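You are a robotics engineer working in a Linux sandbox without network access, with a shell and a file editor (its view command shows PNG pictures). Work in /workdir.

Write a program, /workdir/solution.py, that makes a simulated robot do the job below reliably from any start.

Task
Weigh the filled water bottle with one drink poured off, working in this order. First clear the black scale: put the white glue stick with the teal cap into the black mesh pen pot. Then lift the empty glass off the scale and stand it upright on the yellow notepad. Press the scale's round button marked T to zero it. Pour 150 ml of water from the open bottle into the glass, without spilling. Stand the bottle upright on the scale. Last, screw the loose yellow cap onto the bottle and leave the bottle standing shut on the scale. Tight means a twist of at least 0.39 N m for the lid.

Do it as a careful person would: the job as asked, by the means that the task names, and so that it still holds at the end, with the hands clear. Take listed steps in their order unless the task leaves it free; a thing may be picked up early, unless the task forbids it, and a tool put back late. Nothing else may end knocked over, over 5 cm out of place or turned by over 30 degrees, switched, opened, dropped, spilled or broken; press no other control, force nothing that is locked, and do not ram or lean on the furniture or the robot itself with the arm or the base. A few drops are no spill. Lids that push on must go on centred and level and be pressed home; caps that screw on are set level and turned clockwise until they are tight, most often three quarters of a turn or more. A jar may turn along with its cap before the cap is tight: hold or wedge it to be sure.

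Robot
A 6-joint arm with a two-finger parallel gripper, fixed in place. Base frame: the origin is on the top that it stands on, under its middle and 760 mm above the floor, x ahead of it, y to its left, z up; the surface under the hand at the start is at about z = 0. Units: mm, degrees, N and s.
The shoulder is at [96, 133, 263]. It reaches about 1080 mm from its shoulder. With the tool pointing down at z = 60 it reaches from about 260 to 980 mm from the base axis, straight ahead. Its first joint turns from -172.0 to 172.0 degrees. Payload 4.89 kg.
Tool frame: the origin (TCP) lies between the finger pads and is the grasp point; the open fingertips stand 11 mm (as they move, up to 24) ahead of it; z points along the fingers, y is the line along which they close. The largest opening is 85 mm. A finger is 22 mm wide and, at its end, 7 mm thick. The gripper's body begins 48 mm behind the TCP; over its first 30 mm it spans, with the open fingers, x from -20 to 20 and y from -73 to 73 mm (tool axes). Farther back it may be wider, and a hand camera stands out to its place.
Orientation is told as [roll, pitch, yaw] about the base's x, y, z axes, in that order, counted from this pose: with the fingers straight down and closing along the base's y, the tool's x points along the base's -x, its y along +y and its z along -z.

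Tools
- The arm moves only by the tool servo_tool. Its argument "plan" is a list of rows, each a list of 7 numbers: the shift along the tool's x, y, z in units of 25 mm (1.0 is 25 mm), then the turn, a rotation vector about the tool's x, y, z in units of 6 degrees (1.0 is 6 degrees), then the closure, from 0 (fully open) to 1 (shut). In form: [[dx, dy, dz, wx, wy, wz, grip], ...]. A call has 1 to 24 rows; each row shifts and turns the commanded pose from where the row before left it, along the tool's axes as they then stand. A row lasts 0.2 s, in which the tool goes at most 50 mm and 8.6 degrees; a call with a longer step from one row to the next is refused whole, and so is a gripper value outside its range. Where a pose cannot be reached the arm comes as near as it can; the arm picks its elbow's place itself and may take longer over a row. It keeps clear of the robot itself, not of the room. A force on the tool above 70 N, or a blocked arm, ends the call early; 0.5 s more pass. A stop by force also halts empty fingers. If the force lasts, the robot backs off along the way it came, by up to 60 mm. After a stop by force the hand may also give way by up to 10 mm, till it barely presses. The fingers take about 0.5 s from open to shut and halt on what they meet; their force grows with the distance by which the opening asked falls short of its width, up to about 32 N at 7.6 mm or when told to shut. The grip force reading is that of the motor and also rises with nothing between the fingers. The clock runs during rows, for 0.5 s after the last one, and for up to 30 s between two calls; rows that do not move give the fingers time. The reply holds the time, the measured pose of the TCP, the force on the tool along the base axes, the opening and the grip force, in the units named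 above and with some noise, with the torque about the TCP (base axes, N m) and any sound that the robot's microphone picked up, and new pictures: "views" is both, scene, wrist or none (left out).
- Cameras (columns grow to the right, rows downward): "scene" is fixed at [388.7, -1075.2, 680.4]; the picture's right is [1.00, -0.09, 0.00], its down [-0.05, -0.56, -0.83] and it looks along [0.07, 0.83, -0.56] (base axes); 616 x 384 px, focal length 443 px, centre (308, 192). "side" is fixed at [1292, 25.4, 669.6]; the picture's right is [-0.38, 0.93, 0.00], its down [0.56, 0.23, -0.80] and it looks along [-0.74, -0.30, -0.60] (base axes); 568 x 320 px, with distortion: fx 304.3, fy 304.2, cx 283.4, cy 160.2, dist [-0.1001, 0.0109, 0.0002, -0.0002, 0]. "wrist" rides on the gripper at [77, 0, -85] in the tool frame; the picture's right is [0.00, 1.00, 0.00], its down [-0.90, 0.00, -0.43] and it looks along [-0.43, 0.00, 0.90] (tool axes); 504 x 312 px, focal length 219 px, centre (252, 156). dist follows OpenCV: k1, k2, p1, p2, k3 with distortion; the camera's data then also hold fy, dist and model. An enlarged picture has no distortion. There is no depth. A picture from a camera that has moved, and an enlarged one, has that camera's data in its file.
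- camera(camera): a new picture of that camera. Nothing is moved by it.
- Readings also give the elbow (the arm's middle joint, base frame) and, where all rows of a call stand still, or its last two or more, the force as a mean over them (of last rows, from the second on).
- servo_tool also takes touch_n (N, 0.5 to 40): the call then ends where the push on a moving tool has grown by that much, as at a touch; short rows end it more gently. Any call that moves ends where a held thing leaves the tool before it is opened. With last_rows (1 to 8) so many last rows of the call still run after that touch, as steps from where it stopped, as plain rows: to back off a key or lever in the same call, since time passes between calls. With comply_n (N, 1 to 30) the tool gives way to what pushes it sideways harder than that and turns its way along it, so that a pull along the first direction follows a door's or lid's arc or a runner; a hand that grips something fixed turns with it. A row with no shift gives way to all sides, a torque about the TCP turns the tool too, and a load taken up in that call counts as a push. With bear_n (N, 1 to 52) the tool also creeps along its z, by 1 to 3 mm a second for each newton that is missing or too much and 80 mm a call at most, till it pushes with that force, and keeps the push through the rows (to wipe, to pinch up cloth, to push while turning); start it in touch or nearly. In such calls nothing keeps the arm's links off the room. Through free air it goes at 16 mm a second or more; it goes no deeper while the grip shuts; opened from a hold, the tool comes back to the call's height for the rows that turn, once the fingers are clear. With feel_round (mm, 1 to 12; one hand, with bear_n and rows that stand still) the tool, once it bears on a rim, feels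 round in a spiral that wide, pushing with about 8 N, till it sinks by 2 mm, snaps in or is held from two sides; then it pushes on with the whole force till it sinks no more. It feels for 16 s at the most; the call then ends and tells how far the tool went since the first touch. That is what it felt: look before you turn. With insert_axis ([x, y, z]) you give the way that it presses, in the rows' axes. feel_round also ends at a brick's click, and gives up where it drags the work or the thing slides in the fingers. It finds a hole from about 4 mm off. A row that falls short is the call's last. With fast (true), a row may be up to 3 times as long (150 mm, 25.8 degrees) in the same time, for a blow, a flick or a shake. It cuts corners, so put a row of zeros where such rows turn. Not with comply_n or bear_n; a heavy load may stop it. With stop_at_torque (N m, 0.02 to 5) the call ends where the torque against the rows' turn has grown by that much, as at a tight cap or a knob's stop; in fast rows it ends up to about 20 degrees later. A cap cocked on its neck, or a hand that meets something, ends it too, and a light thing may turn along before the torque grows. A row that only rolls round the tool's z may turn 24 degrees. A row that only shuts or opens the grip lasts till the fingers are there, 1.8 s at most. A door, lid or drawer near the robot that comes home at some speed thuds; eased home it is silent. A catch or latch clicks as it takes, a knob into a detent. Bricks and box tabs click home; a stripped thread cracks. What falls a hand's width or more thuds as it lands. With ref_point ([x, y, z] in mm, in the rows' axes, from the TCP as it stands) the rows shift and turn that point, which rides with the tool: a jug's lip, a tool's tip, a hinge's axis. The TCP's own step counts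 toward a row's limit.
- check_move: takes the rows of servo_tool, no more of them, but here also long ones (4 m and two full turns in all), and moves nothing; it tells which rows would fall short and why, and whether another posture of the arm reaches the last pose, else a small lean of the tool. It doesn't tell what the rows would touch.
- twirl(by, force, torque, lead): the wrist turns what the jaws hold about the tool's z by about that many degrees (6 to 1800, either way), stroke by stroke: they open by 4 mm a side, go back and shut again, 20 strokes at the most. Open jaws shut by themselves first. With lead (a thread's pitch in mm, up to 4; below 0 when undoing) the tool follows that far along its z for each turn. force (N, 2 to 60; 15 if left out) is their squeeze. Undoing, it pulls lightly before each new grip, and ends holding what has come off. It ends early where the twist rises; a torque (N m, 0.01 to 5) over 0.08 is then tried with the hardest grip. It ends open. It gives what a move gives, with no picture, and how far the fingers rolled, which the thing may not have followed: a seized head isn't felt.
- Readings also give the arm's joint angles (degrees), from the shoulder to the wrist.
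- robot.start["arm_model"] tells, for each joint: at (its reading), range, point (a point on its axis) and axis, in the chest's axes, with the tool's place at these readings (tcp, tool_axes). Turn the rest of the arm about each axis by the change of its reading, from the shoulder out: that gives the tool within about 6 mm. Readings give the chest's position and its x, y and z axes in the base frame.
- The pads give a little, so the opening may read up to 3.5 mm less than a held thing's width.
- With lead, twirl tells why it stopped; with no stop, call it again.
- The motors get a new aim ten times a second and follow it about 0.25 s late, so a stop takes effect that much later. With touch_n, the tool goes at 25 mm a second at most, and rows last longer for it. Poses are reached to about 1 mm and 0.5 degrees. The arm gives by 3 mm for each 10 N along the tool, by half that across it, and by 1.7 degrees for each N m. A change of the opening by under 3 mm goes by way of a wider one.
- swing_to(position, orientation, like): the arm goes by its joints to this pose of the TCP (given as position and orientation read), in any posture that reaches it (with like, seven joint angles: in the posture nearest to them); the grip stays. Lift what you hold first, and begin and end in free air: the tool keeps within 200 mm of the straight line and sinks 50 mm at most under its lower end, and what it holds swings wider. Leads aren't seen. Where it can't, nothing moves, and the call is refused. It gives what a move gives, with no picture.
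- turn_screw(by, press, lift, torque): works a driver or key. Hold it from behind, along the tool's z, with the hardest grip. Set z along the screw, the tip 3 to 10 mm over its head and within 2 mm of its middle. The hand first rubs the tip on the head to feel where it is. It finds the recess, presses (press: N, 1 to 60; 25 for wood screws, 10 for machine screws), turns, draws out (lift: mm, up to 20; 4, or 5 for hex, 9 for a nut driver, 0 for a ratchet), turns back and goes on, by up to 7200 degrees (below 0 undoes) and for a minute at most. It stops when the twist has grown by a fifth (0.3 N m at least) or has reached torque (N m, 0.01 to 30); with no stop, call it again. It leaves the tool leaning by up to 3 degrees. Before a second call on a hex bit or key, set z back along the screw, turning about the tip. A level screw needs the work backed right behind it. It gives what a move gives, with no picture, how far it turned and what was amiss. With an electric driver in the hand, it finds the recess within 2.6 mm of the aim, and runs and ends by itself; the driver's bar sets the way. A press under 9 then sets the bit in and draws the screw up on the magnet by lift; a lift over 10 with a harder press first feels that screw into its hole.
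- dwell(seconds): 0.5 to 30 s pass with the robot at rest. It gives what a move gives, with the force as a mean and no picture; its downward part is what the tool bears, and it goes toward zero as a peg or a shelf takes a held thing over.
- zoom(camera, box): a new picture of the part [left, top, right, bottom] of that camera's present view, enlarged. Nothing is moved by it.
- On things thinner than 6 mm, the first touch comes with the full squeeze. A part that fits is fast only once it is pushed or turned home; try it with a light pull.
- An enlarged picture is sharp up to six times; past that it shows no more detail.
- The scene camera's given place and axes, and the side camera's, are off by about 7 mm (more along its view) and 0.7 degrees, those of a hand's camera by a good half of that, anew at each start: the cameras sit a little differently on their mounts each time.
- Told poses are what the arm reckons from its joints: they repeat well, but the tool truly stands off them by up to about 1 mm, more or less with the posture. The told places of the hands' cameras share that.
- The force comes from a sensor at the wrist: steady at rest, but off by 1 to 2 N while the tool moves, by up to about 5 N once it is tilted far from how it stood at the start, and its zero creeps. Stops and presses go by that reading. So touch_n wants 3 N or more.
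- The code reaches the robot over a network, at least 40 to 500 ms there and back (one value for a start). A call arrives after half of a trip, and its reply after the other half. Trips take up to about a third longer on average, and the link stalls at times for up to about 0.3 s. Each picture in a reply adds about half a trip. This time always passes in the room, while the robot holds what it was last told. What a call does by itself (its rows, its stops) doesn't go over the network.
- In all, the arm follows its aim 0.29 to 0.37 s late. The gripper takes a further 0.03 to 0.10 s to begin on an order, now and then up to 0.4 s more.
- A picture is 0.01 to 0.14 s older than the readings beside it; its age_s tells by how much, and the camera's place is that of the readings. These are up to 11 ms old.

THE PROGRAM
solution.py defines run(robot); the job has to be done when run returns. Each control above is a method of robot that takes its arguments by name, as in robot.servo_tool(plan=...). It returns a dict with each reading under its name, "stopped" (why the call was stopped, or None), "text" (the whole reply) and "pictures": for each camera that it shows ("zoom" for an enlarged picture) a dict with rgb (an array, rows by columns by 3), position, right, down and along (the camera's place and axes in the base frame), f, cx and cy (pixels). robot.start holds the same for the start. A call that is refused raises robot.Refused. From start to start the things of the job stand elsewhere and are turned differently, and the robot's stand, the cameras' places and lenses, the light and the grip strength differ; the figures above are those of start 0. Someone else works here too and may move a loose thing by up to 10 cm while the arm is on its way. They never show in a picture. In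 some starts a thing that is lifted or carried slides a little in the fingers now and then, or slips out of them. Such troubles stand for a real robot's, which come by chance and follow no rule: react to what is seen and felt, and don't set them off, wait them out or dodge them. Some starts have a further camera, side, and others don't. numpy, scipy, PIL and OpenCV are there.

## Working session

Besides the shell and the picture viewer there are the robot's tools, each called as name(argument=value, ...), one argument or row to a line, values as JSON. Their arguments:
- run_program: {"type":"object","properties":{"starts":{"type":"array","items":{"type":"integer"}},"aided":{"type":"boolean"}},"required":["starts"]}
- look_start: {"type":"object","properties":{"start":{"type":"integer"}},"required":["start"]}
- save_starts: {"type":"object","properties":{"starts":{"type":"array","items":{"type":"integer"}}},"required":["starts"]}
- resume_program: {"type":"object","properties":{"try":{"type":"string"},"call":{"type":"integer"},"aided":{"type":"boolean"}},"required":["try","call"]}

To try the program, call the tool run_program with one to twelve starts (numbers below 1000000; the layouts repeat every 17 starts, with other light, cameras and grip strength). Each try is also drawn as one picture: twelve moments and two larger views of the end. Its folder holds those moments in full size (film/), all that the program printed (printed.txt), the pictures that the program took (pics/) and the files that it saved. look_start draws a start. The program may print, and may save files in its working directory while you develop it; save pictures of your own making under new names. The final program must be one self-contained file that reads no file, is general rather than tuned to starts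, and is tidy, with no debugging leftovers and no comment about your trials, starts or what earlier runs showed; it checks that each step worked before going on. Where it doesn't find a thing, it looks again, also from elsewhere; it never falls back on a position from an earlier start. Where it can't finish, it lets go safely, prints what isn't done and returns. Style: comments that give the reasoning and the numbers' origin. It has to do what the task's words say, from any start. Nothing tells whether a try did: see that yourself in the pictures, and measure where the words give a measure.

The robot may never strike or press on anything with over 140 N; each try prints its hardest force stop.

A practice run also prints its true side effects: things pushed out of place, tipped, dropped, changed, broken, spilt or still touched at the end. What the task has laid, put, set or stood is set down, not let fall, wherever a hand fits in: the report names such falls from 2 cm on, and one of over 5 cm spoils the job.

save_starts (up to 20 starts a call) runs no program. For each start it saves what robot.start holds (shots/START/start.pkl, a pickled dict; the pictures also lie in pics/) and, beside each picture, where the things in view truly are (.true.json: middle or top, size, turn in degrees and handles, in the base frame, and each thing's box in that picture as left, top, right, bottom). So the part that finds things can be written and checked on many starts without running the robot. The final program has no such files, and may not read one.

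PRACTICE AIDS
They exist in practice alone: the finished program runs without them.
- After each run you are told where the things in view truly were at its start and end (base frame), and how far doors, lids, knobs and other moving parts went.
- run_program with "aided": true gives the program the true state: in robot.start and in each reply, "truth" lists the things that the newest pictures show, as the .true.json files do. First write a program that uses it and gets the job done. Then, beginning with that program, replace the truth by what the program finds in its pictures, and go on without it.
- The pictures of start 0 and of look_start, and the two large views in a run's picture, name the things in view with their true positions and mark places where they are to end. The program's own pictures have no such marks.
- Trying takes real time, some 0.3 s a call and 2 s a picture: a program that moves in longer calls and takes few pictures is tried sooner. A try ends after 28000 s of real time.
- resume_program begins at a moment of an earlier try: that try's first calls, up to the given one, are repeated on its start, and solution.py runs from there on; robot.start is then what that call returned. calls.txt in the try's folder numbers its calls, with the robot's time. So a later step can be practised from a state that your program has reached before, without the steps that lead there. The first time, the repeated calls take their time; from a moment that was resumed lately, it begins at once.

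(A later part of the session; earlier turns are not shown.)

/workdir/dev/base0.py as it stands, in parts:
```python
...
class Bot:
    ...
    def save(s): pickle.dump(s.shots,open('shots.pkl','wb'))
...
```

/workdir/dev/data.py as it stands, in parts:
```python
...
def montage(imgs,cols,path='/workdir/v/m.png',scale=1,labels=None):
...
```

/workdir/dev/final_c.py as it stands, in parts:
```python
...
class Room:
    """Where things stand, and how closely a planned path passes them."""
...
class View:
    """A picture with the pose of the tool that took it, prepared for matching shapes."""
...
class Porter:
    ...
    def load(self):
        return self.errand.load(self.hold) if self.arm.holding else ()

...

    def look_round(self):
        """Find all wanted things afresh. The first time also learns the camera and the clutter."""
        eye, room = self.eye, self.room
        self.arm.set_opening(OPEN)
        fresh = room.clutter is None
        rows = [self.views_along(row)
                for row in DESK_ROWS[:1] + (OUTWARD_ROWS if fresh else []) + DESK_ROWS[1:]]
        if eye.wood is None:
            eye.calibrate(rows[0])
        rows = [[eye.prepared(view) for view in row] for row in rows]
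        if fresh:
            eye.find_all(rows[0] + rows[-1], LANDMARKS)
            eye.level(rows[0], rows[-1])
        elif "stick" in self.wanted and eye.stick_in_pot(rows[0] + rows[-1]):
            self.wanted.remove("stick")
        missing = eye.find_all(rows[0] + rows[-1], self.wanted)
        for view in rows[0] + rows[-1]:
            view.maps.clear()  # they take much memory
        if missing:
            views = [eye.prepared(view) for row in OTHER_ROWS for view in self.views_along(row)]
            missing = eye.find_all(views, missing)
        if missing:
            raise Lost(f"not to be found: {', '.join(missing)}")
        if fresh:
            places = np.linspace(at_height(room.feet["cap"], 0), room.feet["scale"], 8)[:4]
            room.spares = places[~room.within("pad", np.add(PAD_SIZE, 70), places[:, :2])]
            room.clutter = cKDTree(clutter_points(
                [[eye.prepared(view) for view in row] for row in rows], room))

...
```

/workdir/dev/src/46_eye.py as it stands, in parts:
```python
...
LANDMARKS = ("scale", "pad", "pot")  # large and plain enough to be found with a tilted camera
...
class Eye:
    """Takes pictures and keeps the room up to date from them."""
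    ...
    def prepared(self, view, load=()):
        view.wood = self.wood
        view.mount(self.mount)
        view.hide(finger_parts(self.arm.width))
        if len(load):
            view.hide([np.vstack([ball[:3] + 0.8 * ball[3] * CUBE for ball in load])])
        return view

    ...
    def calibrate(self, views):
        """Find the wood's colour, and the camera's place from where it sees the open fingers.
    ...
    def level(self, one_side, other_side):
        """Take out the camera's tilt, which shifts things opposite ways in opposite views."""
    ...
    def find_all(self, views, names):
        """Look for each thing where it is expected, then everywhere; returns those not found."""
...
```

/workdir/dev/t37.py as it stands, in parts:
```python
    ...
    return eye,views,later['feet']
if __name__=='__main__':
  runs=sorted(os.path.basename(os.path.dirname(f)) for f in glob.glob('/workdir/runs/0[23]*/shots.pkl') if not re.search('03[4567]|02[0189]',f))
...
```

View /workdir/v/m.png

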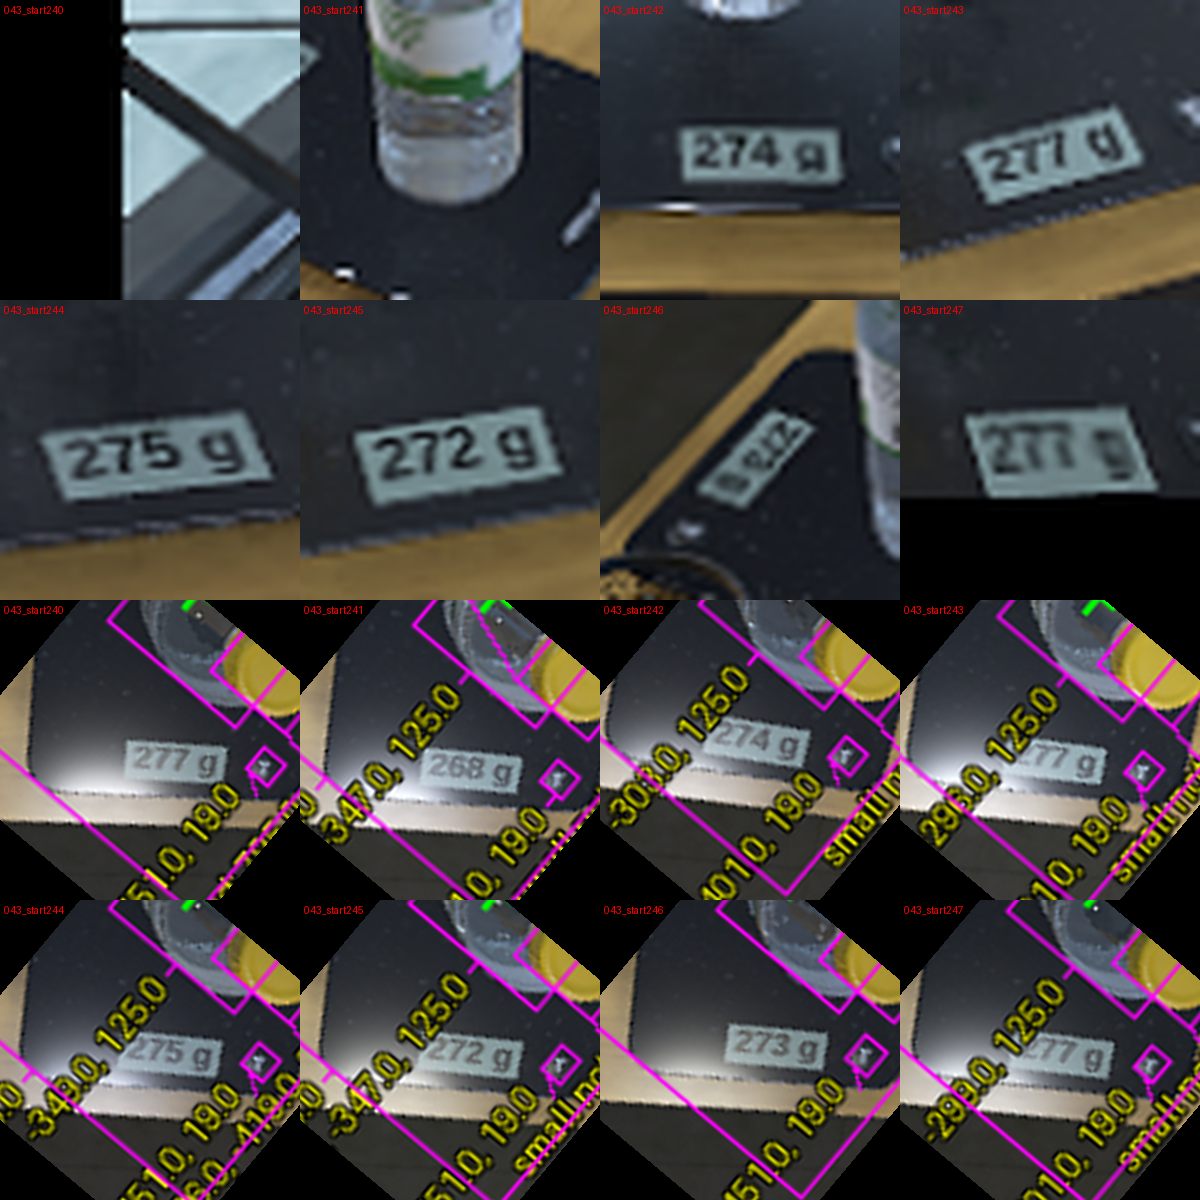

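View /workdir/runs/043_start247/film.png

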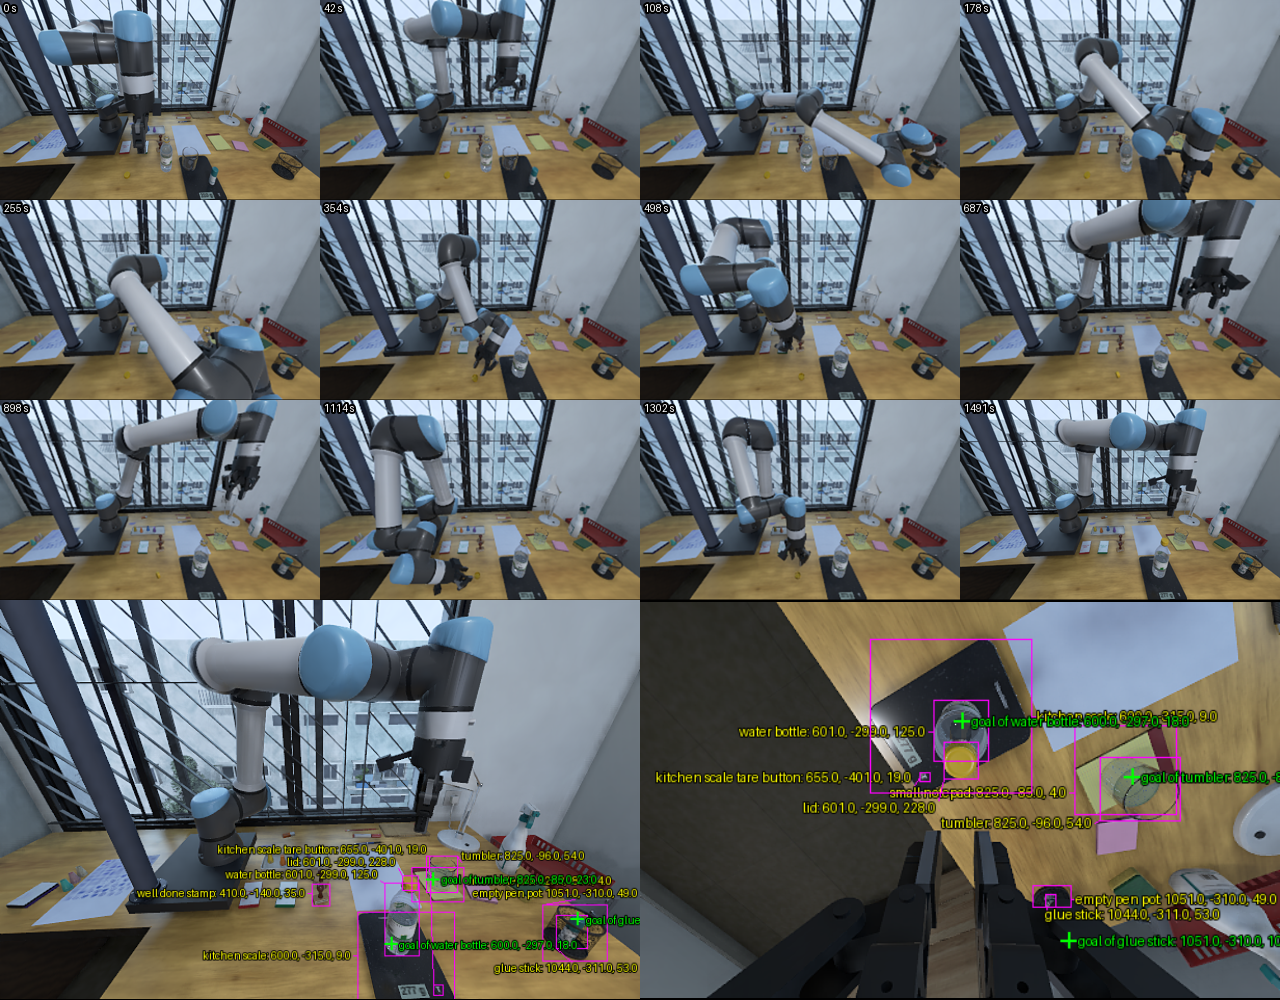

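```bash
cd /workdir/runs/043_start247; python3 - <<'EOF'
import re,glob,json,os
calls=[l.split() for l in open('calls.txt')]
print(calls[:3])
pics=sorted(glob.glob('pics/*.json'))
print(len(pics))
z=[p for p in pics if 'zoom' in p]
for p in z:
    j=json.load(open(p)); print(os.path.basename(p),j['position'],j['along'],round(j['f']))
EOF
```

```text
[['1', '0.9', 's', 'servo_tool'], ['2', '4.7', 's', 'servo_tool'], ['3', '4.9', 's', 'camera']]
244
047_zoom.json [584.1, -400.3, 299.4] [0.2568, 0.2206, -0.9409] 581
051_zoom.json [613.3, -376.0, 261.0] [0.2577, 0.2131, -0.9425] 467
061_zoom.json [902.5, -335.3, 351.0] [0.3273, 0.0613, -0.943] 651
077_zoom.json [620.4, -359.9, 239.8] [-0.329, 0.5574, -0.7623] 417
081_zoom.json [615.1, -350.2, 191.7] [-0.3286, 0.5642, -0.7574] 326
089_zoom.json [866.8, -209.7, 191.1] [-0.2218, 0.6048, -0.7649] 344
098_zoom.json [865.8, -205.0, 229.7] [-0.2228, 0.6053, -0.7642] 418
111_zoom.json [436.6, -387.1, 379.1] [-0.0011, 0.706, -0.7082] 784
114_zoom.json [436.7, -351.9, 247.4] [-0.0017, 0.6998, -0.7143] 390
124_zoom.json [694.1, -239.6, 284.3] [0.0049, 0.699, -0.7151] 609
148_zoom.json [696.1, -238.7, 284.3] [-0.001, 0.7041, -0.7101] 606
158_zoom.json [599.9, -430.0, 403.0] [-0.0041, 0.7035, -0.7107] 797
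163_zoom.json [157.6, -316.4, 220.7] [0.4029, 0.1483, -0.9031] 1015
166_zoom.json [157.5, -315.9, 144.7] [0.4009, 0.1464, -0.9044] 706
207_zoom.json [324.6, -371.0, 218.9] [0.2784, 0.3322, -0.9012] 1013
211_zoom.json [441.2, -257.1, 210.3] [-0.2604, -0.2141, -0.9414] 991
215_zoom.json [404.5, -286.3, 164.3] [-0.2522, -0.2147, -0.9436] 731
232_zoom.json [470.3, -253.3, 210.1] [-0.2862, -0.1657, -0.9437] 1012
237_zoom.json [331.3, -357.6, 220.1] [0.2737, 0.3269, -0.9045] 983
242_zoom.json [300.9, -345.2, 211.0] [0.2885, 0.163, -0.9435] 976
245_zoom.json [341.2, -322.2, 164.0] [0.2956, 0.1574, -0.9423] 705
287_zoom.json [369.0, -373.6, 219.6] [0.2104, 0.3768, -0.902] 1014
293_zoom.json [351.1, -373.2, 210.0] [0.2187, 0.2564, -0.9415] 993
296_zoom.json [382.3, -337.4, 164.3] [0.2104, 0.2573, -0.9432] 734
313_zoom.json [305.3, -348.1, 210.3] [0.2868, 0.1691, -0.9429] 1012
319_zoom.json [353.0, -365.4, 219.6] [0.2115, 0.3723, -0.9037] 969
324_zoom.json [305.3, -346.6, 210.7] [0.2929, 0.1581, -0.9429] 1011
329_zoom.json [353.5, -366.3, 219.5] [0.2165, 0.3713, -0.9029] 970
403_zoom.json [471.5, -254.0, 210.9] [-0.2896, -0.1728, -0.9414] 1014
406_zoom.json [433.5, -277.5, 164.1] [-0.2974, -0.1591, -0.9414] 705
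422_zoom.json [338.0, -359.7, 219.2] [0.2746, 0.3328, -0.9022] 1020
427_zoom.json [334.3, -366.8, 209.5] [0.2123, 0.2604, -0.9419] 990
430_zoom.json [363.5, -330.7, 164.3] [0.2123, 0.2527, -0.9439] 733
447_zoom.json [305.3, -348.1, 210.7] [0.2891, 0.1658, -0.9428] 1014
452_zoom.json [355.0, -368.4, 220.0] [0.2185, 0.3733, -0.9017] 972
457_zoom.json [305.3, -348.8, 211.0] [0.2976, 0.1583, -0.9415] 1015
463_zoom.json [354.5, -367.0, 219.8] [0.2123, 0.368, -0.9052] 969
495_zoom.json [473.2, -256.6, 210.3] [-0.2949, -0.1627, -0.9416] 1010
498_zoom.json [434.5, -278.6, 164.5] [-0.2951, -0.1629, -0.9415] 706
513_zoom.json [338.3, -359.2, 220.0] [0.2811, 0.3251, -0.9029] 1016
519_zoom.json [332.7, -366.3, 209.7] [0.2092, 0.2606, -0.9425] 990
522_zoom.json [363.5, -332.0, 164.0] [0.2115, 0.2585, -0.9425] 732
538_zoom.json [306.2, -348.3, 210.0] [0.2849, 0.1755, -0.9423] 1009
544_zoom.json [339.3, -353.7, 219.3] [0.2776, 0.3314, -0.9017] 1006
549_zoom.json [304.9, -344.9, 211.1] [0.2829, 0.1628, -0.9453] 1013
554_zoom.json [340.1, -354.6, 219.5] [0.2778, 0.3304, -0.902] 968
586_zoom.json [469.7, -250.6, 211.0] [-0.2911, -0.1576, -0.9436] 1014
589_zoom.json [429.2, -273.6, 164.6] [-0.2916, -0.1657, -0.942] 705
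605_zoom.json [338.2, -359.7, 220.2] [0.2762, 0.3299, -0.9027] 1015
610_zoom.json [330.9, -366.6, 209.6] [0.2177, 0.2574, -0.9415] 992
613_zoom.json [361.8, -331.5, 163.8] [0.2115, 0.2561, -0.9433] 731
629_zoom.json [305.1, -348.4, 210.1] [0.2902, 0.1685, -0.942] 1015
635_zoom.json [353.8, -364.8, 220.2] [0.2112, 0.3681, -0.9055] 970
640_zoom.json [304.5, -345.6, 209.8] [0.2958, 0.1623, -0.9413] 1010
645_zoom.json [354.1, -367.2, 219.6] [0.2171, 0.37, -0.9032] 971
677_zoom.json [472.1, -254.6, 209.8] [-0.2921, -0.1567, -0.9435] 968
680_zoom.json [432.9, -277.0, 164.1] [-0.2942, -0.1626, -0.9418] 702
695_zoom.json [337.6, -359.9, 219.6] [0.2802, 0.3291, -0.9017] 1020
701_zoom.json [333.7, -366.1, 210.0] [0.211, 0.2591, -0.9425] 991
704_zoom.json [362.5, -330.3, 164.1] [0.2107, 0.2511, -0.9448] 734
720_zoom.json [305.5, -347.6, 209.9] [0.2932, 0.1727, -0.9403] 1009
723_zoom.json [348.1, -329.9, 164.9] [0.2847, 0.165, -0.9443] 706
740_zoom.json [339.3, -359.4, 219.2] [0.2738, 0.3337, -0.902] 1009
743_zoom.json [338.9, -359.4, 144.1] [0.2777, 0.3298, -0.9023] 705
751_zoom.json [624.6, -368.9, 405.5] [-0.1482, 0.4037, -0.9029] 706
766_zoom.json [563.5, -365.6, 373.0] [0.2041, 0.3773, -0.9033] 728
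790_zoom.json [532.4, -261.5, 372.9] [0.3756, -0.2097, -0.9028] 729
```

```bash
cd /workdir/runs/043_start247; python3 - <<'EOF'
import glob,os
from PIL import Image, ImageDraw
z=[p for p in sorted(glob.glob('pics/*zoom.png')) if 160<int(os.path.basename(p)[:3])<745]
W=150;n=9
o=Image.new('RGB',(W*n,W*((len(z)+n-1)//n)))
for i,p in enumerate(z):
    im=Image.open(p).convert('RGB'); w,h=im.size
    c=im.crop((w//2-h//2,0,w//2+h//2,h)).resize((W,W),Image.LANCZOS); ImageDraw.Draw(c).text((2,2),os.path.basename(p)[:3],fill=(255,0,0))
    o.paste(c,(W*(i%n),W*(i//n)))
o.save('/workdir/v/m.png'); print(o.size)
EOF
```

```text
(1350, 900)
```

View /workdir/v/m.png

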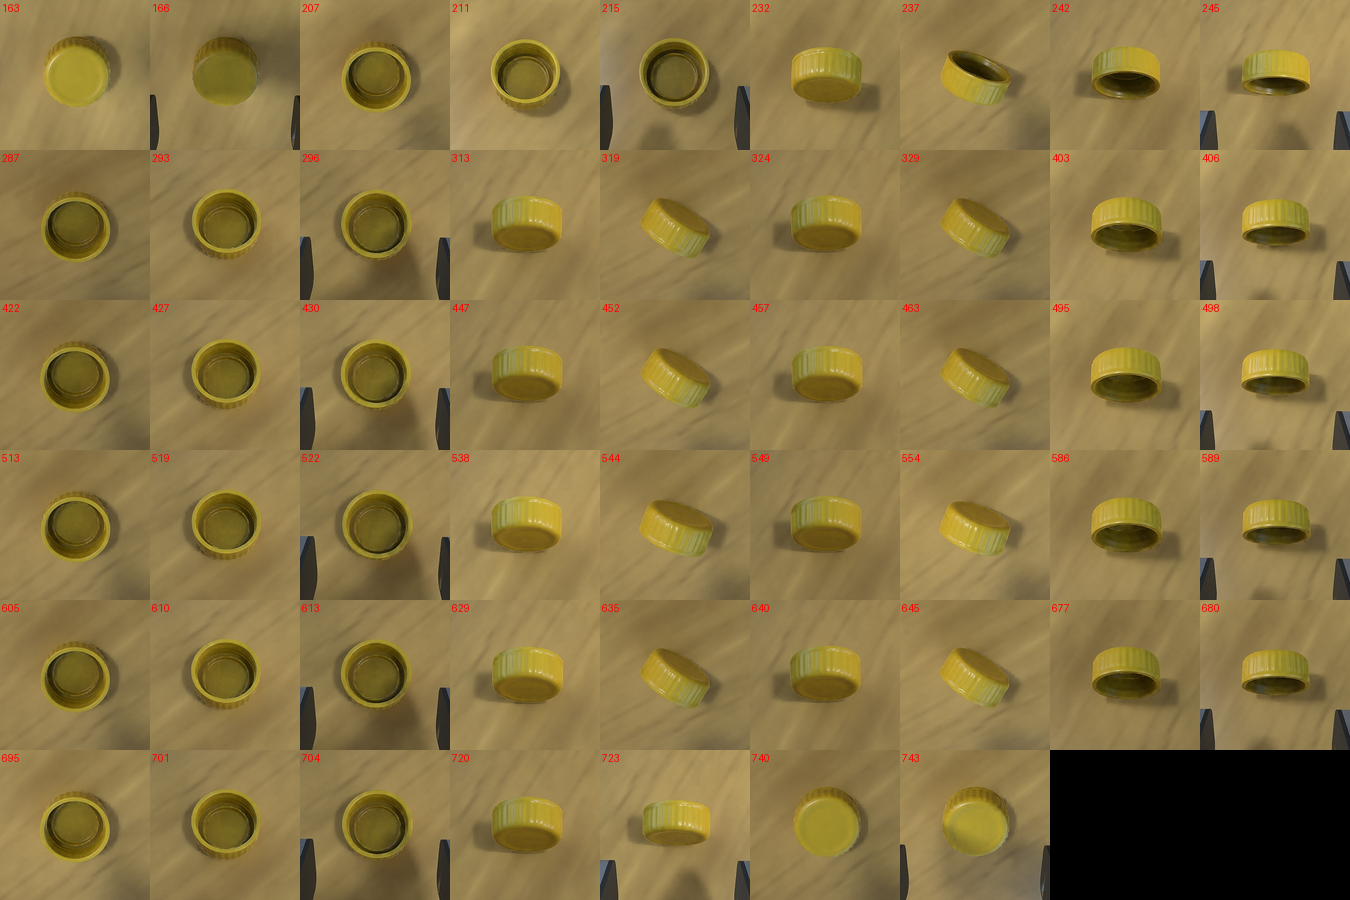

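```bash
cd /workdir/dev; cat data.py; cat ../runs/043_start247/pics/313_zoom.json; echo; ls ../runs/043_start247/pics | grep png | tr '\n' ' '; grep -l "tilt 90" ../runs/*/log.txt | xargs grep -c "saw cap.*tilt"
```

```text
import pickle,glob,os,re,cv2,numpy as np
NAMES = dict(stick='glue stick', pot='empty pen pot', glass='tumbler', pad='small notepad', bottle='water bottle', cap='lid', scale='kitchen scale')
def load(run, tags=None):
    d=run if '/' in run else '/workdir/runs/'+run
    S=pickle.load(open(d+'/shots.pkl','rb'))
    F=sorted(glob.glob(d+'/pics/*.png'),key=lambda f:int(os.path.basename(f).split('_')[0]))
    F=[f for f in F if not os.path.basename(f).startswith('000_')]
    assert len(F)==len(S),(len(F),len(S))
    out=[]
    for s,f in zip(S,F):
        s['file']=f
        if tags is None or re.fullmatch(tags,s['tag']):
            s['pic']['rgb']=cv2.imread(f)[:,:,::-1].copy(); out.append(s)
    return out
def montage(imgs,cols,path='/workdir/v/m.png',scale=1,labels=None):
    imgs=[np.dstack([i]*3) if i.ndim==2 else i for i in imgs]
    imgs=[cv2.resize(np.clip(i,0,255).astype(np.uint8),None,fx=scale,fy=scale,interpolation=cv2.INTER_AREA if scale<1 else cv2.INTER_CUBIC) if scale!=1 else np.clip(i,0,255).astype(np.uint8) for i in imgs]
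    h=max(i.shape[0] for i in imgs); w=max(i.shape[1] for i in imgs)
    M=np.zeros((h*((len(imgs)+cols-1)//cols),w*cols,3),np.uint8)
    for k,i in enumerate(imgs):
        y,x=k//cols*h,k%cols*w; M[y:y+i.shape[0],x:x+i.shape[1]]=i
        if labels: cv2.putText(M,str(labels[k]),(x+2,y+12),cv2.FONT_HERSHEY_SIMPLEX,.42,(255,0,255),1,cv2.LINE_AA)
    cv2.imwrite(path,M[:,:,::-1])
from scipy.spatial.transform import Rotation as Ro
RUNS=['013_start0','012_start1']+['013_start%d'%i for i in range(2,9)]
REF=pickle.load(open('/workdir/dev/refcal.pkl','rb')) if os.path.exists('/workdir/dev/refcal.pkl') else {}
def truecam(run,p):
    x=REF[run]; R=np.array([p['right'],p['down'],p['along']],float).T
    return np.array(p['position'])+R@x[:3], R@Ro.from_rotvec(x[3:6],degrees=True).as_matrix()
def tfoot(s,name):
    t=s['truth'][NAMES[name]]; return np.array([t['centre'][0],t['centre'][1],t['foot_top_z'][0]],float)
np.set_printoptions(linewidth=200,suppress=True)
_tf=tfoot
def tfoot(s,name):
    if name=='scale' and 'kitchen scale pan' in s['truth']: return np.array(s['truth']['kitchen scale pan']['top'])-[0,18,18]
    return _tf(s,name)
{"position": [305.3, -348.1, 210.3], "right": [0.5031, -0.8643, -0.002], "down": [-0.8153, -0.4738, -0.3329], "along": [0.2868, 0.1691, -0.9429], "f": 1012.0, "cx": 251.1, "cy": 278.7, "age_s": 0.094}
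000_scene.png 000_side.png 000_wrist.png 003_wrist.png 006_wrist.png 008_wrist.png 010_wrist.png 013_wrist.png 015_wrist.png 017_wrist.png 020_wrist.png 022_wrist.png 024_wrist.png 027_wrist.png 029_wrist.png 031_wrist.png 035_wrist.png 038_wrist.png 040_wrist.png 042_wrist.png 046_wrist.png 047_zoom.png 050_wrist.png 051_zoom.png 060_wrist.png 061_zoom.png 069_wrist.png 076_wrist.png 077_zoom.png 080_wrist.png 081_zoom.png 088_wrist.png 089_zoom.png 097_wrist.png 098_zoom.png 103_wrist.png 110_wrist.png 111_zoom.png 113_wrist.png 114_zoom.png 120_wrist.png 123_wrist.png 124_zoom.png 125_wrist.png 128_wrist.png 147_wrist.png 148_zoom.png 151_wrist.png 157_wrist.png 158_zoom.png 162_wrist.png 163_zoom.png 165_wrist.png 166_zoom.png 179_wrist.png 181_wrist.png 183_wrist.png 185_wrist.png 187_wrist.png 189_wrist.png 192_wrist.png 195_wrist.png 197_wrist.png 199_wrist.png 201_wrist.png 206_wrist.png 207_zoom.png 210_wrist.png 211_zoom.png 213_wrist.png 215_zoom.png 231_wrist.png 232_zoom.png 236_wrist.png 237_zoom.png 241_wrist.png 242_zoom.png 244_wrist.png 245_zoom.png 260_wrist.png 262_wrist.png 264_wrist.png 266_wrist.png 268_wrist.png 270_wrist.png 272_wrist.png 276_wrist.png 278_wrist.png 280_wrist.png 282_wrist.png 286_wrist.png 287_zoom.png 292_wrist.png 293_zoom.png 295_wrist.png 296_zoom.png 312_wrist.png 313_zoom.png 318_wrist.png 319_zoom.png 323_wrist.png 324_zoom.png 328_wrist.png 329_zoom.png 335_wrist.png 337_wrist.png 339_wrist.png 341_wrist.png 343_wrist.png 345_wrist.png 347_wrist.png 350_wrist.png 352_wrist.png 354_wrist.png 357_wrist.png 359_wrist.png 362_wrist.png 364_wrist.png 366_wrist.png 368_wrist.png 370_wrist.png 372_wrist.png 375_wrist.png 378_wrist.png 380_wrist.png 382_wrist.png 384_wrist.png 386_wrist.png 388_wrist.png 391_wrist.png 393_wrist.png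 395_wrist.png 397_wrist.png 402_wrist.png 403_zoom.png 405_wrist.png 406_zoom.png 421_wrist.png 422_zoom.png 426_wrist.png 427_zoom.png 429_wrist.png 430_zoom.png 446_wrist.png 447_zoom.png 451_wrist.png 452_zoom.png 456_wrist.png 457_zoom.png 462_wrist.png 463_zoom.png 468_wrist.png 470_wrist.png 472_wrist.png 474_wrist.png 476_wrist.png 478_wrist.png 480_wrist.png 483_wrist.png 485_wrist.png 487_wrist.png 489_wrist.png 494_wrist.png 495_zoom.png 497_wrist.png 498_zoom.png 512_wrist.png 513_zoom.png 518_wrist.png 519_zoom.png 521_wrist.png 522_zoom.png 537_wrist.png 538_zoom.png 543_wrist.png 544_zoom.png 548_wrist.png 549_zoom.png 553_wrist.png 554_zoom.png 559_wrist.png 561_wrist.png 563_wrist.png 565_wrist.png 567_wrist.png 569_wrist.png 571_wrist.png 575_wrist.png 577_wrist.png 579_wrist.png 581_wrist.png 585_wrist.png 586_zoom.png 588_wrist.png 589_zoom.png 604_wrist.png 605_zoom.png 609_wrist.png 610_zoom.png 612_wrist.png 613_zoom.png 628_wrist.png 629_zoom.png 634_wrist.png 635_zoom.png 639_wrist.png 640_zoom.png 644_wrist.png 645_zoom.png 650_wrist.png 652_wrist.png 654_wrist.png 656_wrist.png 658_wrist.png 660_wrist.png 662_wrist.png 666_wrist.png 668_wrist.png 670_wrist.png 672_wrist.png 676_wrist.png 677_zoom.png 679_wrist.png 680_zoom.png 694_wrist.png 695_zoom.png 700_wrist.png 701_zoom.png 703_wrist.png 704_zoom.png 719_wrist.png 720_zoom.png 722_wrist.png 723_zoom.png 739_wrist.png 740_zoom.png 742_wrist.png 743_zoom.png 750_wrist.png 751_zoom.png 765_wrist.png 766_zoom.png 789_wrist.png 790_zoom.png ../runs/017_start25/log.txt:0
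../runs/022_start0/log.txt:5
../runs/022_start1/log.txt:0
../runs/022_start2/log.txt:0
../runs/022_start3/log.txt:0
../runs/022_start5/log.txt:0
../runs/022_start7/log.txt:5
../runs/023_start31/log.txt:31
../runs/024_start19/log.txt:0
../runs/024_start31/log.txt:0
../runs/024_start4/log.txt:0
../runs/026_start110/log.txt:0
../runs/031_start0/log.txt:0
../runs/031_start11/log.txt:0
../runs/032_start0/log.txt:0
../runs/032_start1/log.txt:0
../runs/032_start15/log.txt:0
../runs/032_start3/log.txt:0
../runs/032_start5/log.txt:0
../runs/032_start8/log.txt:0
../runs/035_start211/log.txt:0
../runs/036_start211/log.txt:0
../runs/037_start211/log.txt:0
../runs/038_start1/log.txt:0
../runs/038_start12/log.txt:0
../runs/038_start3/log.txt:0
../runs/038_start7/log.txt:0
```

```bash
cd /workdir/dev; python3 - <<'EOF'
from data import *
for f in sorted(glob.glob('/workdir/runs/0[234]*/shots.pkl')):
    S=pickle.load(open(f,'rb'))
    k=[(i,s['zoom'],s['tilts'].get('cap'),(s['truth'].get('lid') or {}).get('tilt')) for i,s in enumerate(S) if 'tilts' in s and s.get('errand')=='cap' and 'check' in s['tag'] and 'tighten' not in s['tag']]
    if any(t[2] or (t[3] or 0)>20 for t in k): print(f.split('/')[3],[(i,a,b) for i,z,a,b in k if z])
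EOF
grep -n "lid" ../runs/022_start0/log.txt | head -20; ls t2*.py t3*.py | xargs grep -l "FALLEN"
```

```text
022_start0 [(76, 0, 0), (78, 0, 0), (92, 0, 180), (94, 180, 180), (96, 180, 180), (98, 90, 90), (100, 90, 90), (102, 0, 0), (104, 0, 0), (106, 0, 1)]
022_start7 [(64, 0, 0), (66, 0, 0), (80, 0, 180), (82, 180, 180), (84, 180, 180), (86, 90, 90), (88, 90, 90), (90, 0, 0), (92, 0, 0), (94, 0, 0)]
023_start31 [(48, 0, None), (50, 0, None), (64, 180, None), (66, 180, None), (68, 90, None), (70, 90, None), (84, 0, None), (86, 180, None), (88, 180, None), (90, 90, None), (92, 90, None), (94, 180, None), (96, 180, None), (110, 0, None), (112, 180, None), (114, 180, None), (116, 90, None), (118, 90, None), (120, 180, None), (122, 180, None), (136, 180, None), (138, 180, None), (140, 90, None), (142, 90, None), (144, 180, None), (146, 180, None), (148, 90, None), (150, 90, None), (164, 90, None), (166, 90, None)]
384:#   moved lid [331.0, -344.0, 7.0] -> [331.0, -344.0, 7.0] tilt 0 yaw 95.0
402:#   held lid [-0.9, -0.5, 19.6] tilt 1
439:#   moved lid [649.0, -348.0, 228.0] -> [646.0, -346.0, 229.0] tilt 1 yaw -30.0
441:#   moved lid [646.0, -346.0, 229.0] -> [649.0, -349.0, 228.0] tilt 0 yaw -30.0
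t23.py
t27.py
t30.py
```

```bash
cd /workdir/dev; cat > capset.py <<'EOF'
from data import *
exec(open('offl.py').read())
import types
def eye_of(wood,mount,width):
    eye=Eye.__new__(Eye); eye.room=Room(); eye.wood=wood; eye.mount=mount; eye.arm=types.SimpleNamespace(width=width); return eye
def final_run(run):
    d='/workdir/runs/'+run+'/pics/'
    def pic(n):
        f=glob.glob(d+'%03d_[wz]*.png'%n)[0]; p=json.load(open(f[:-3]+'json')); p['rgb']=cv2.imread(f)[:,:,::-1].copy(); return p
    p0=pic(0); cam=np.array([[0,1,0],[-0.9,0,-0.43],[-0.43,0,0.9]]).T
    told=(np.array([77,0,-85.]),Rotation.from_matrix(cam).as_matrix())
    def pose(p):
        A=Rotation.from_matrix(np.array([p['right'],p['down'],p['along']]).T).as_matrix()@told[1].T
        return np.array(p['position'])-A@told[0],A
    nums=[int(os.path.basename(f)[:3]) for f in sorted(glob.glob(d+'*_wrist.png'))][1:]
    eye=eye_of(None,told,85)
    rows=[[View(pic(n),pose(pic(n))) for n in ns] for ns in (nums[:7],nums[13:17])]
    eye.calibrate(rows[0]); rows=[[eye.prepared(v) for v in r] for r in rows]
    eye.find_all(rows[0]+rows[1],LANDMARKS); eye.level(*rows)
    return eye,pic,pose,nums
if __name__=='__main__':
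    checks=[];rounds=[]
    eye,pic,pose,nums=final_run('043_start247')
    zs=[int(os.path.basename(f)[:3]) for f in sorted(glob.glob('/workdir/runs/043_start247/pics/*zoom.png'))]
    base=dict(wood=eye.wood,mount=eye.mount,feet=dict(eye.room.feet),turns=dict(eye.room.turns))
    for z in zs:
        if 160<z<745:
            w=max(n for n in nums if n<z)
            checks.append(dict(base,id='247:%d'%z,width=46,pics=[(pic(n),pose(pic(n))) for n in (w,z)]))
    for first in (179,260,335,378,468,559,650):
        i=nums.index(first); rounds.append(dict(base,id='247:%d'%first,width=85,pics=[(pic(n),pose(pic(n))) for n in nums[i:i+11]]))
    for run in ('022_start0','022_start7','023_start31'):
        S=load(run)
        for i,s in enumerate(S):
            base=dict(wood=s['wood'],mount=s['mount'],feet={k:v for k,v in s['feet'].items() if k in LANDMARKS},turns={k:v for k,v in s['turns'].items() if k in LANDMARKS},width=s['width'])
            if s['zoom'] and s.get('errand')=='cap' and 'check' in s['tag'] and 'tighten' not in s['tag'] and not s['holding']:
                checks.append(dict(base,id='%s:%d'%(run[9:],i),pics=[(t['pic'],t['pose']) for t in S[i-1:i+1]]))
            if 'look_round' in s['tag'] and i>40 and 'look_round' not in S[i-1]['tag']:
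                rounds.append(dict(base,id='%s:%d'%(run[9:],i),pics=[(t['pic'],t['pose']) for t in S[i:i+11]]))
    for run in sorted(glob.glob('/workdir/runs/0[34][09]_*')):
        S=load(run)
        for i,s in enumerate(S):
            if s['zoom'] and s.get('errand')=='cap' and 'check' in s['tag'] and 'tighten' not in s['tag'] and not s['holding']:
                checks.append(dict(wood=s['wood'],mount=s['mount'],feet={},turns={},width=s['width'],id='%s:%d'%(run[-3:],i),pics=[(t['pic'],t['pose']) for t in S[i-1:i+1]],label='U'))
    pickle.dump((checks,rounds),open('capset.pkl','wb')); print(len(checks),[r['id'] for r in rounds])
    ims=[c for c in checks if not c['id'].startswith('247') and 'label' not in c]
    montage([c['pics'][1][0]['rgb'][:,96:408] for c in ims],9,scale=0.45,labels=[c['id'] for c in ims])
EOF
python3 capset.py
```

```text
144 ['247:179', '247:260', '247:335', '247:378', '247:468', '247:559', '247:650', '0:41', '0:80', '7:68', '31:52', '31:72', '31:98', '31:124', '31:152']
```

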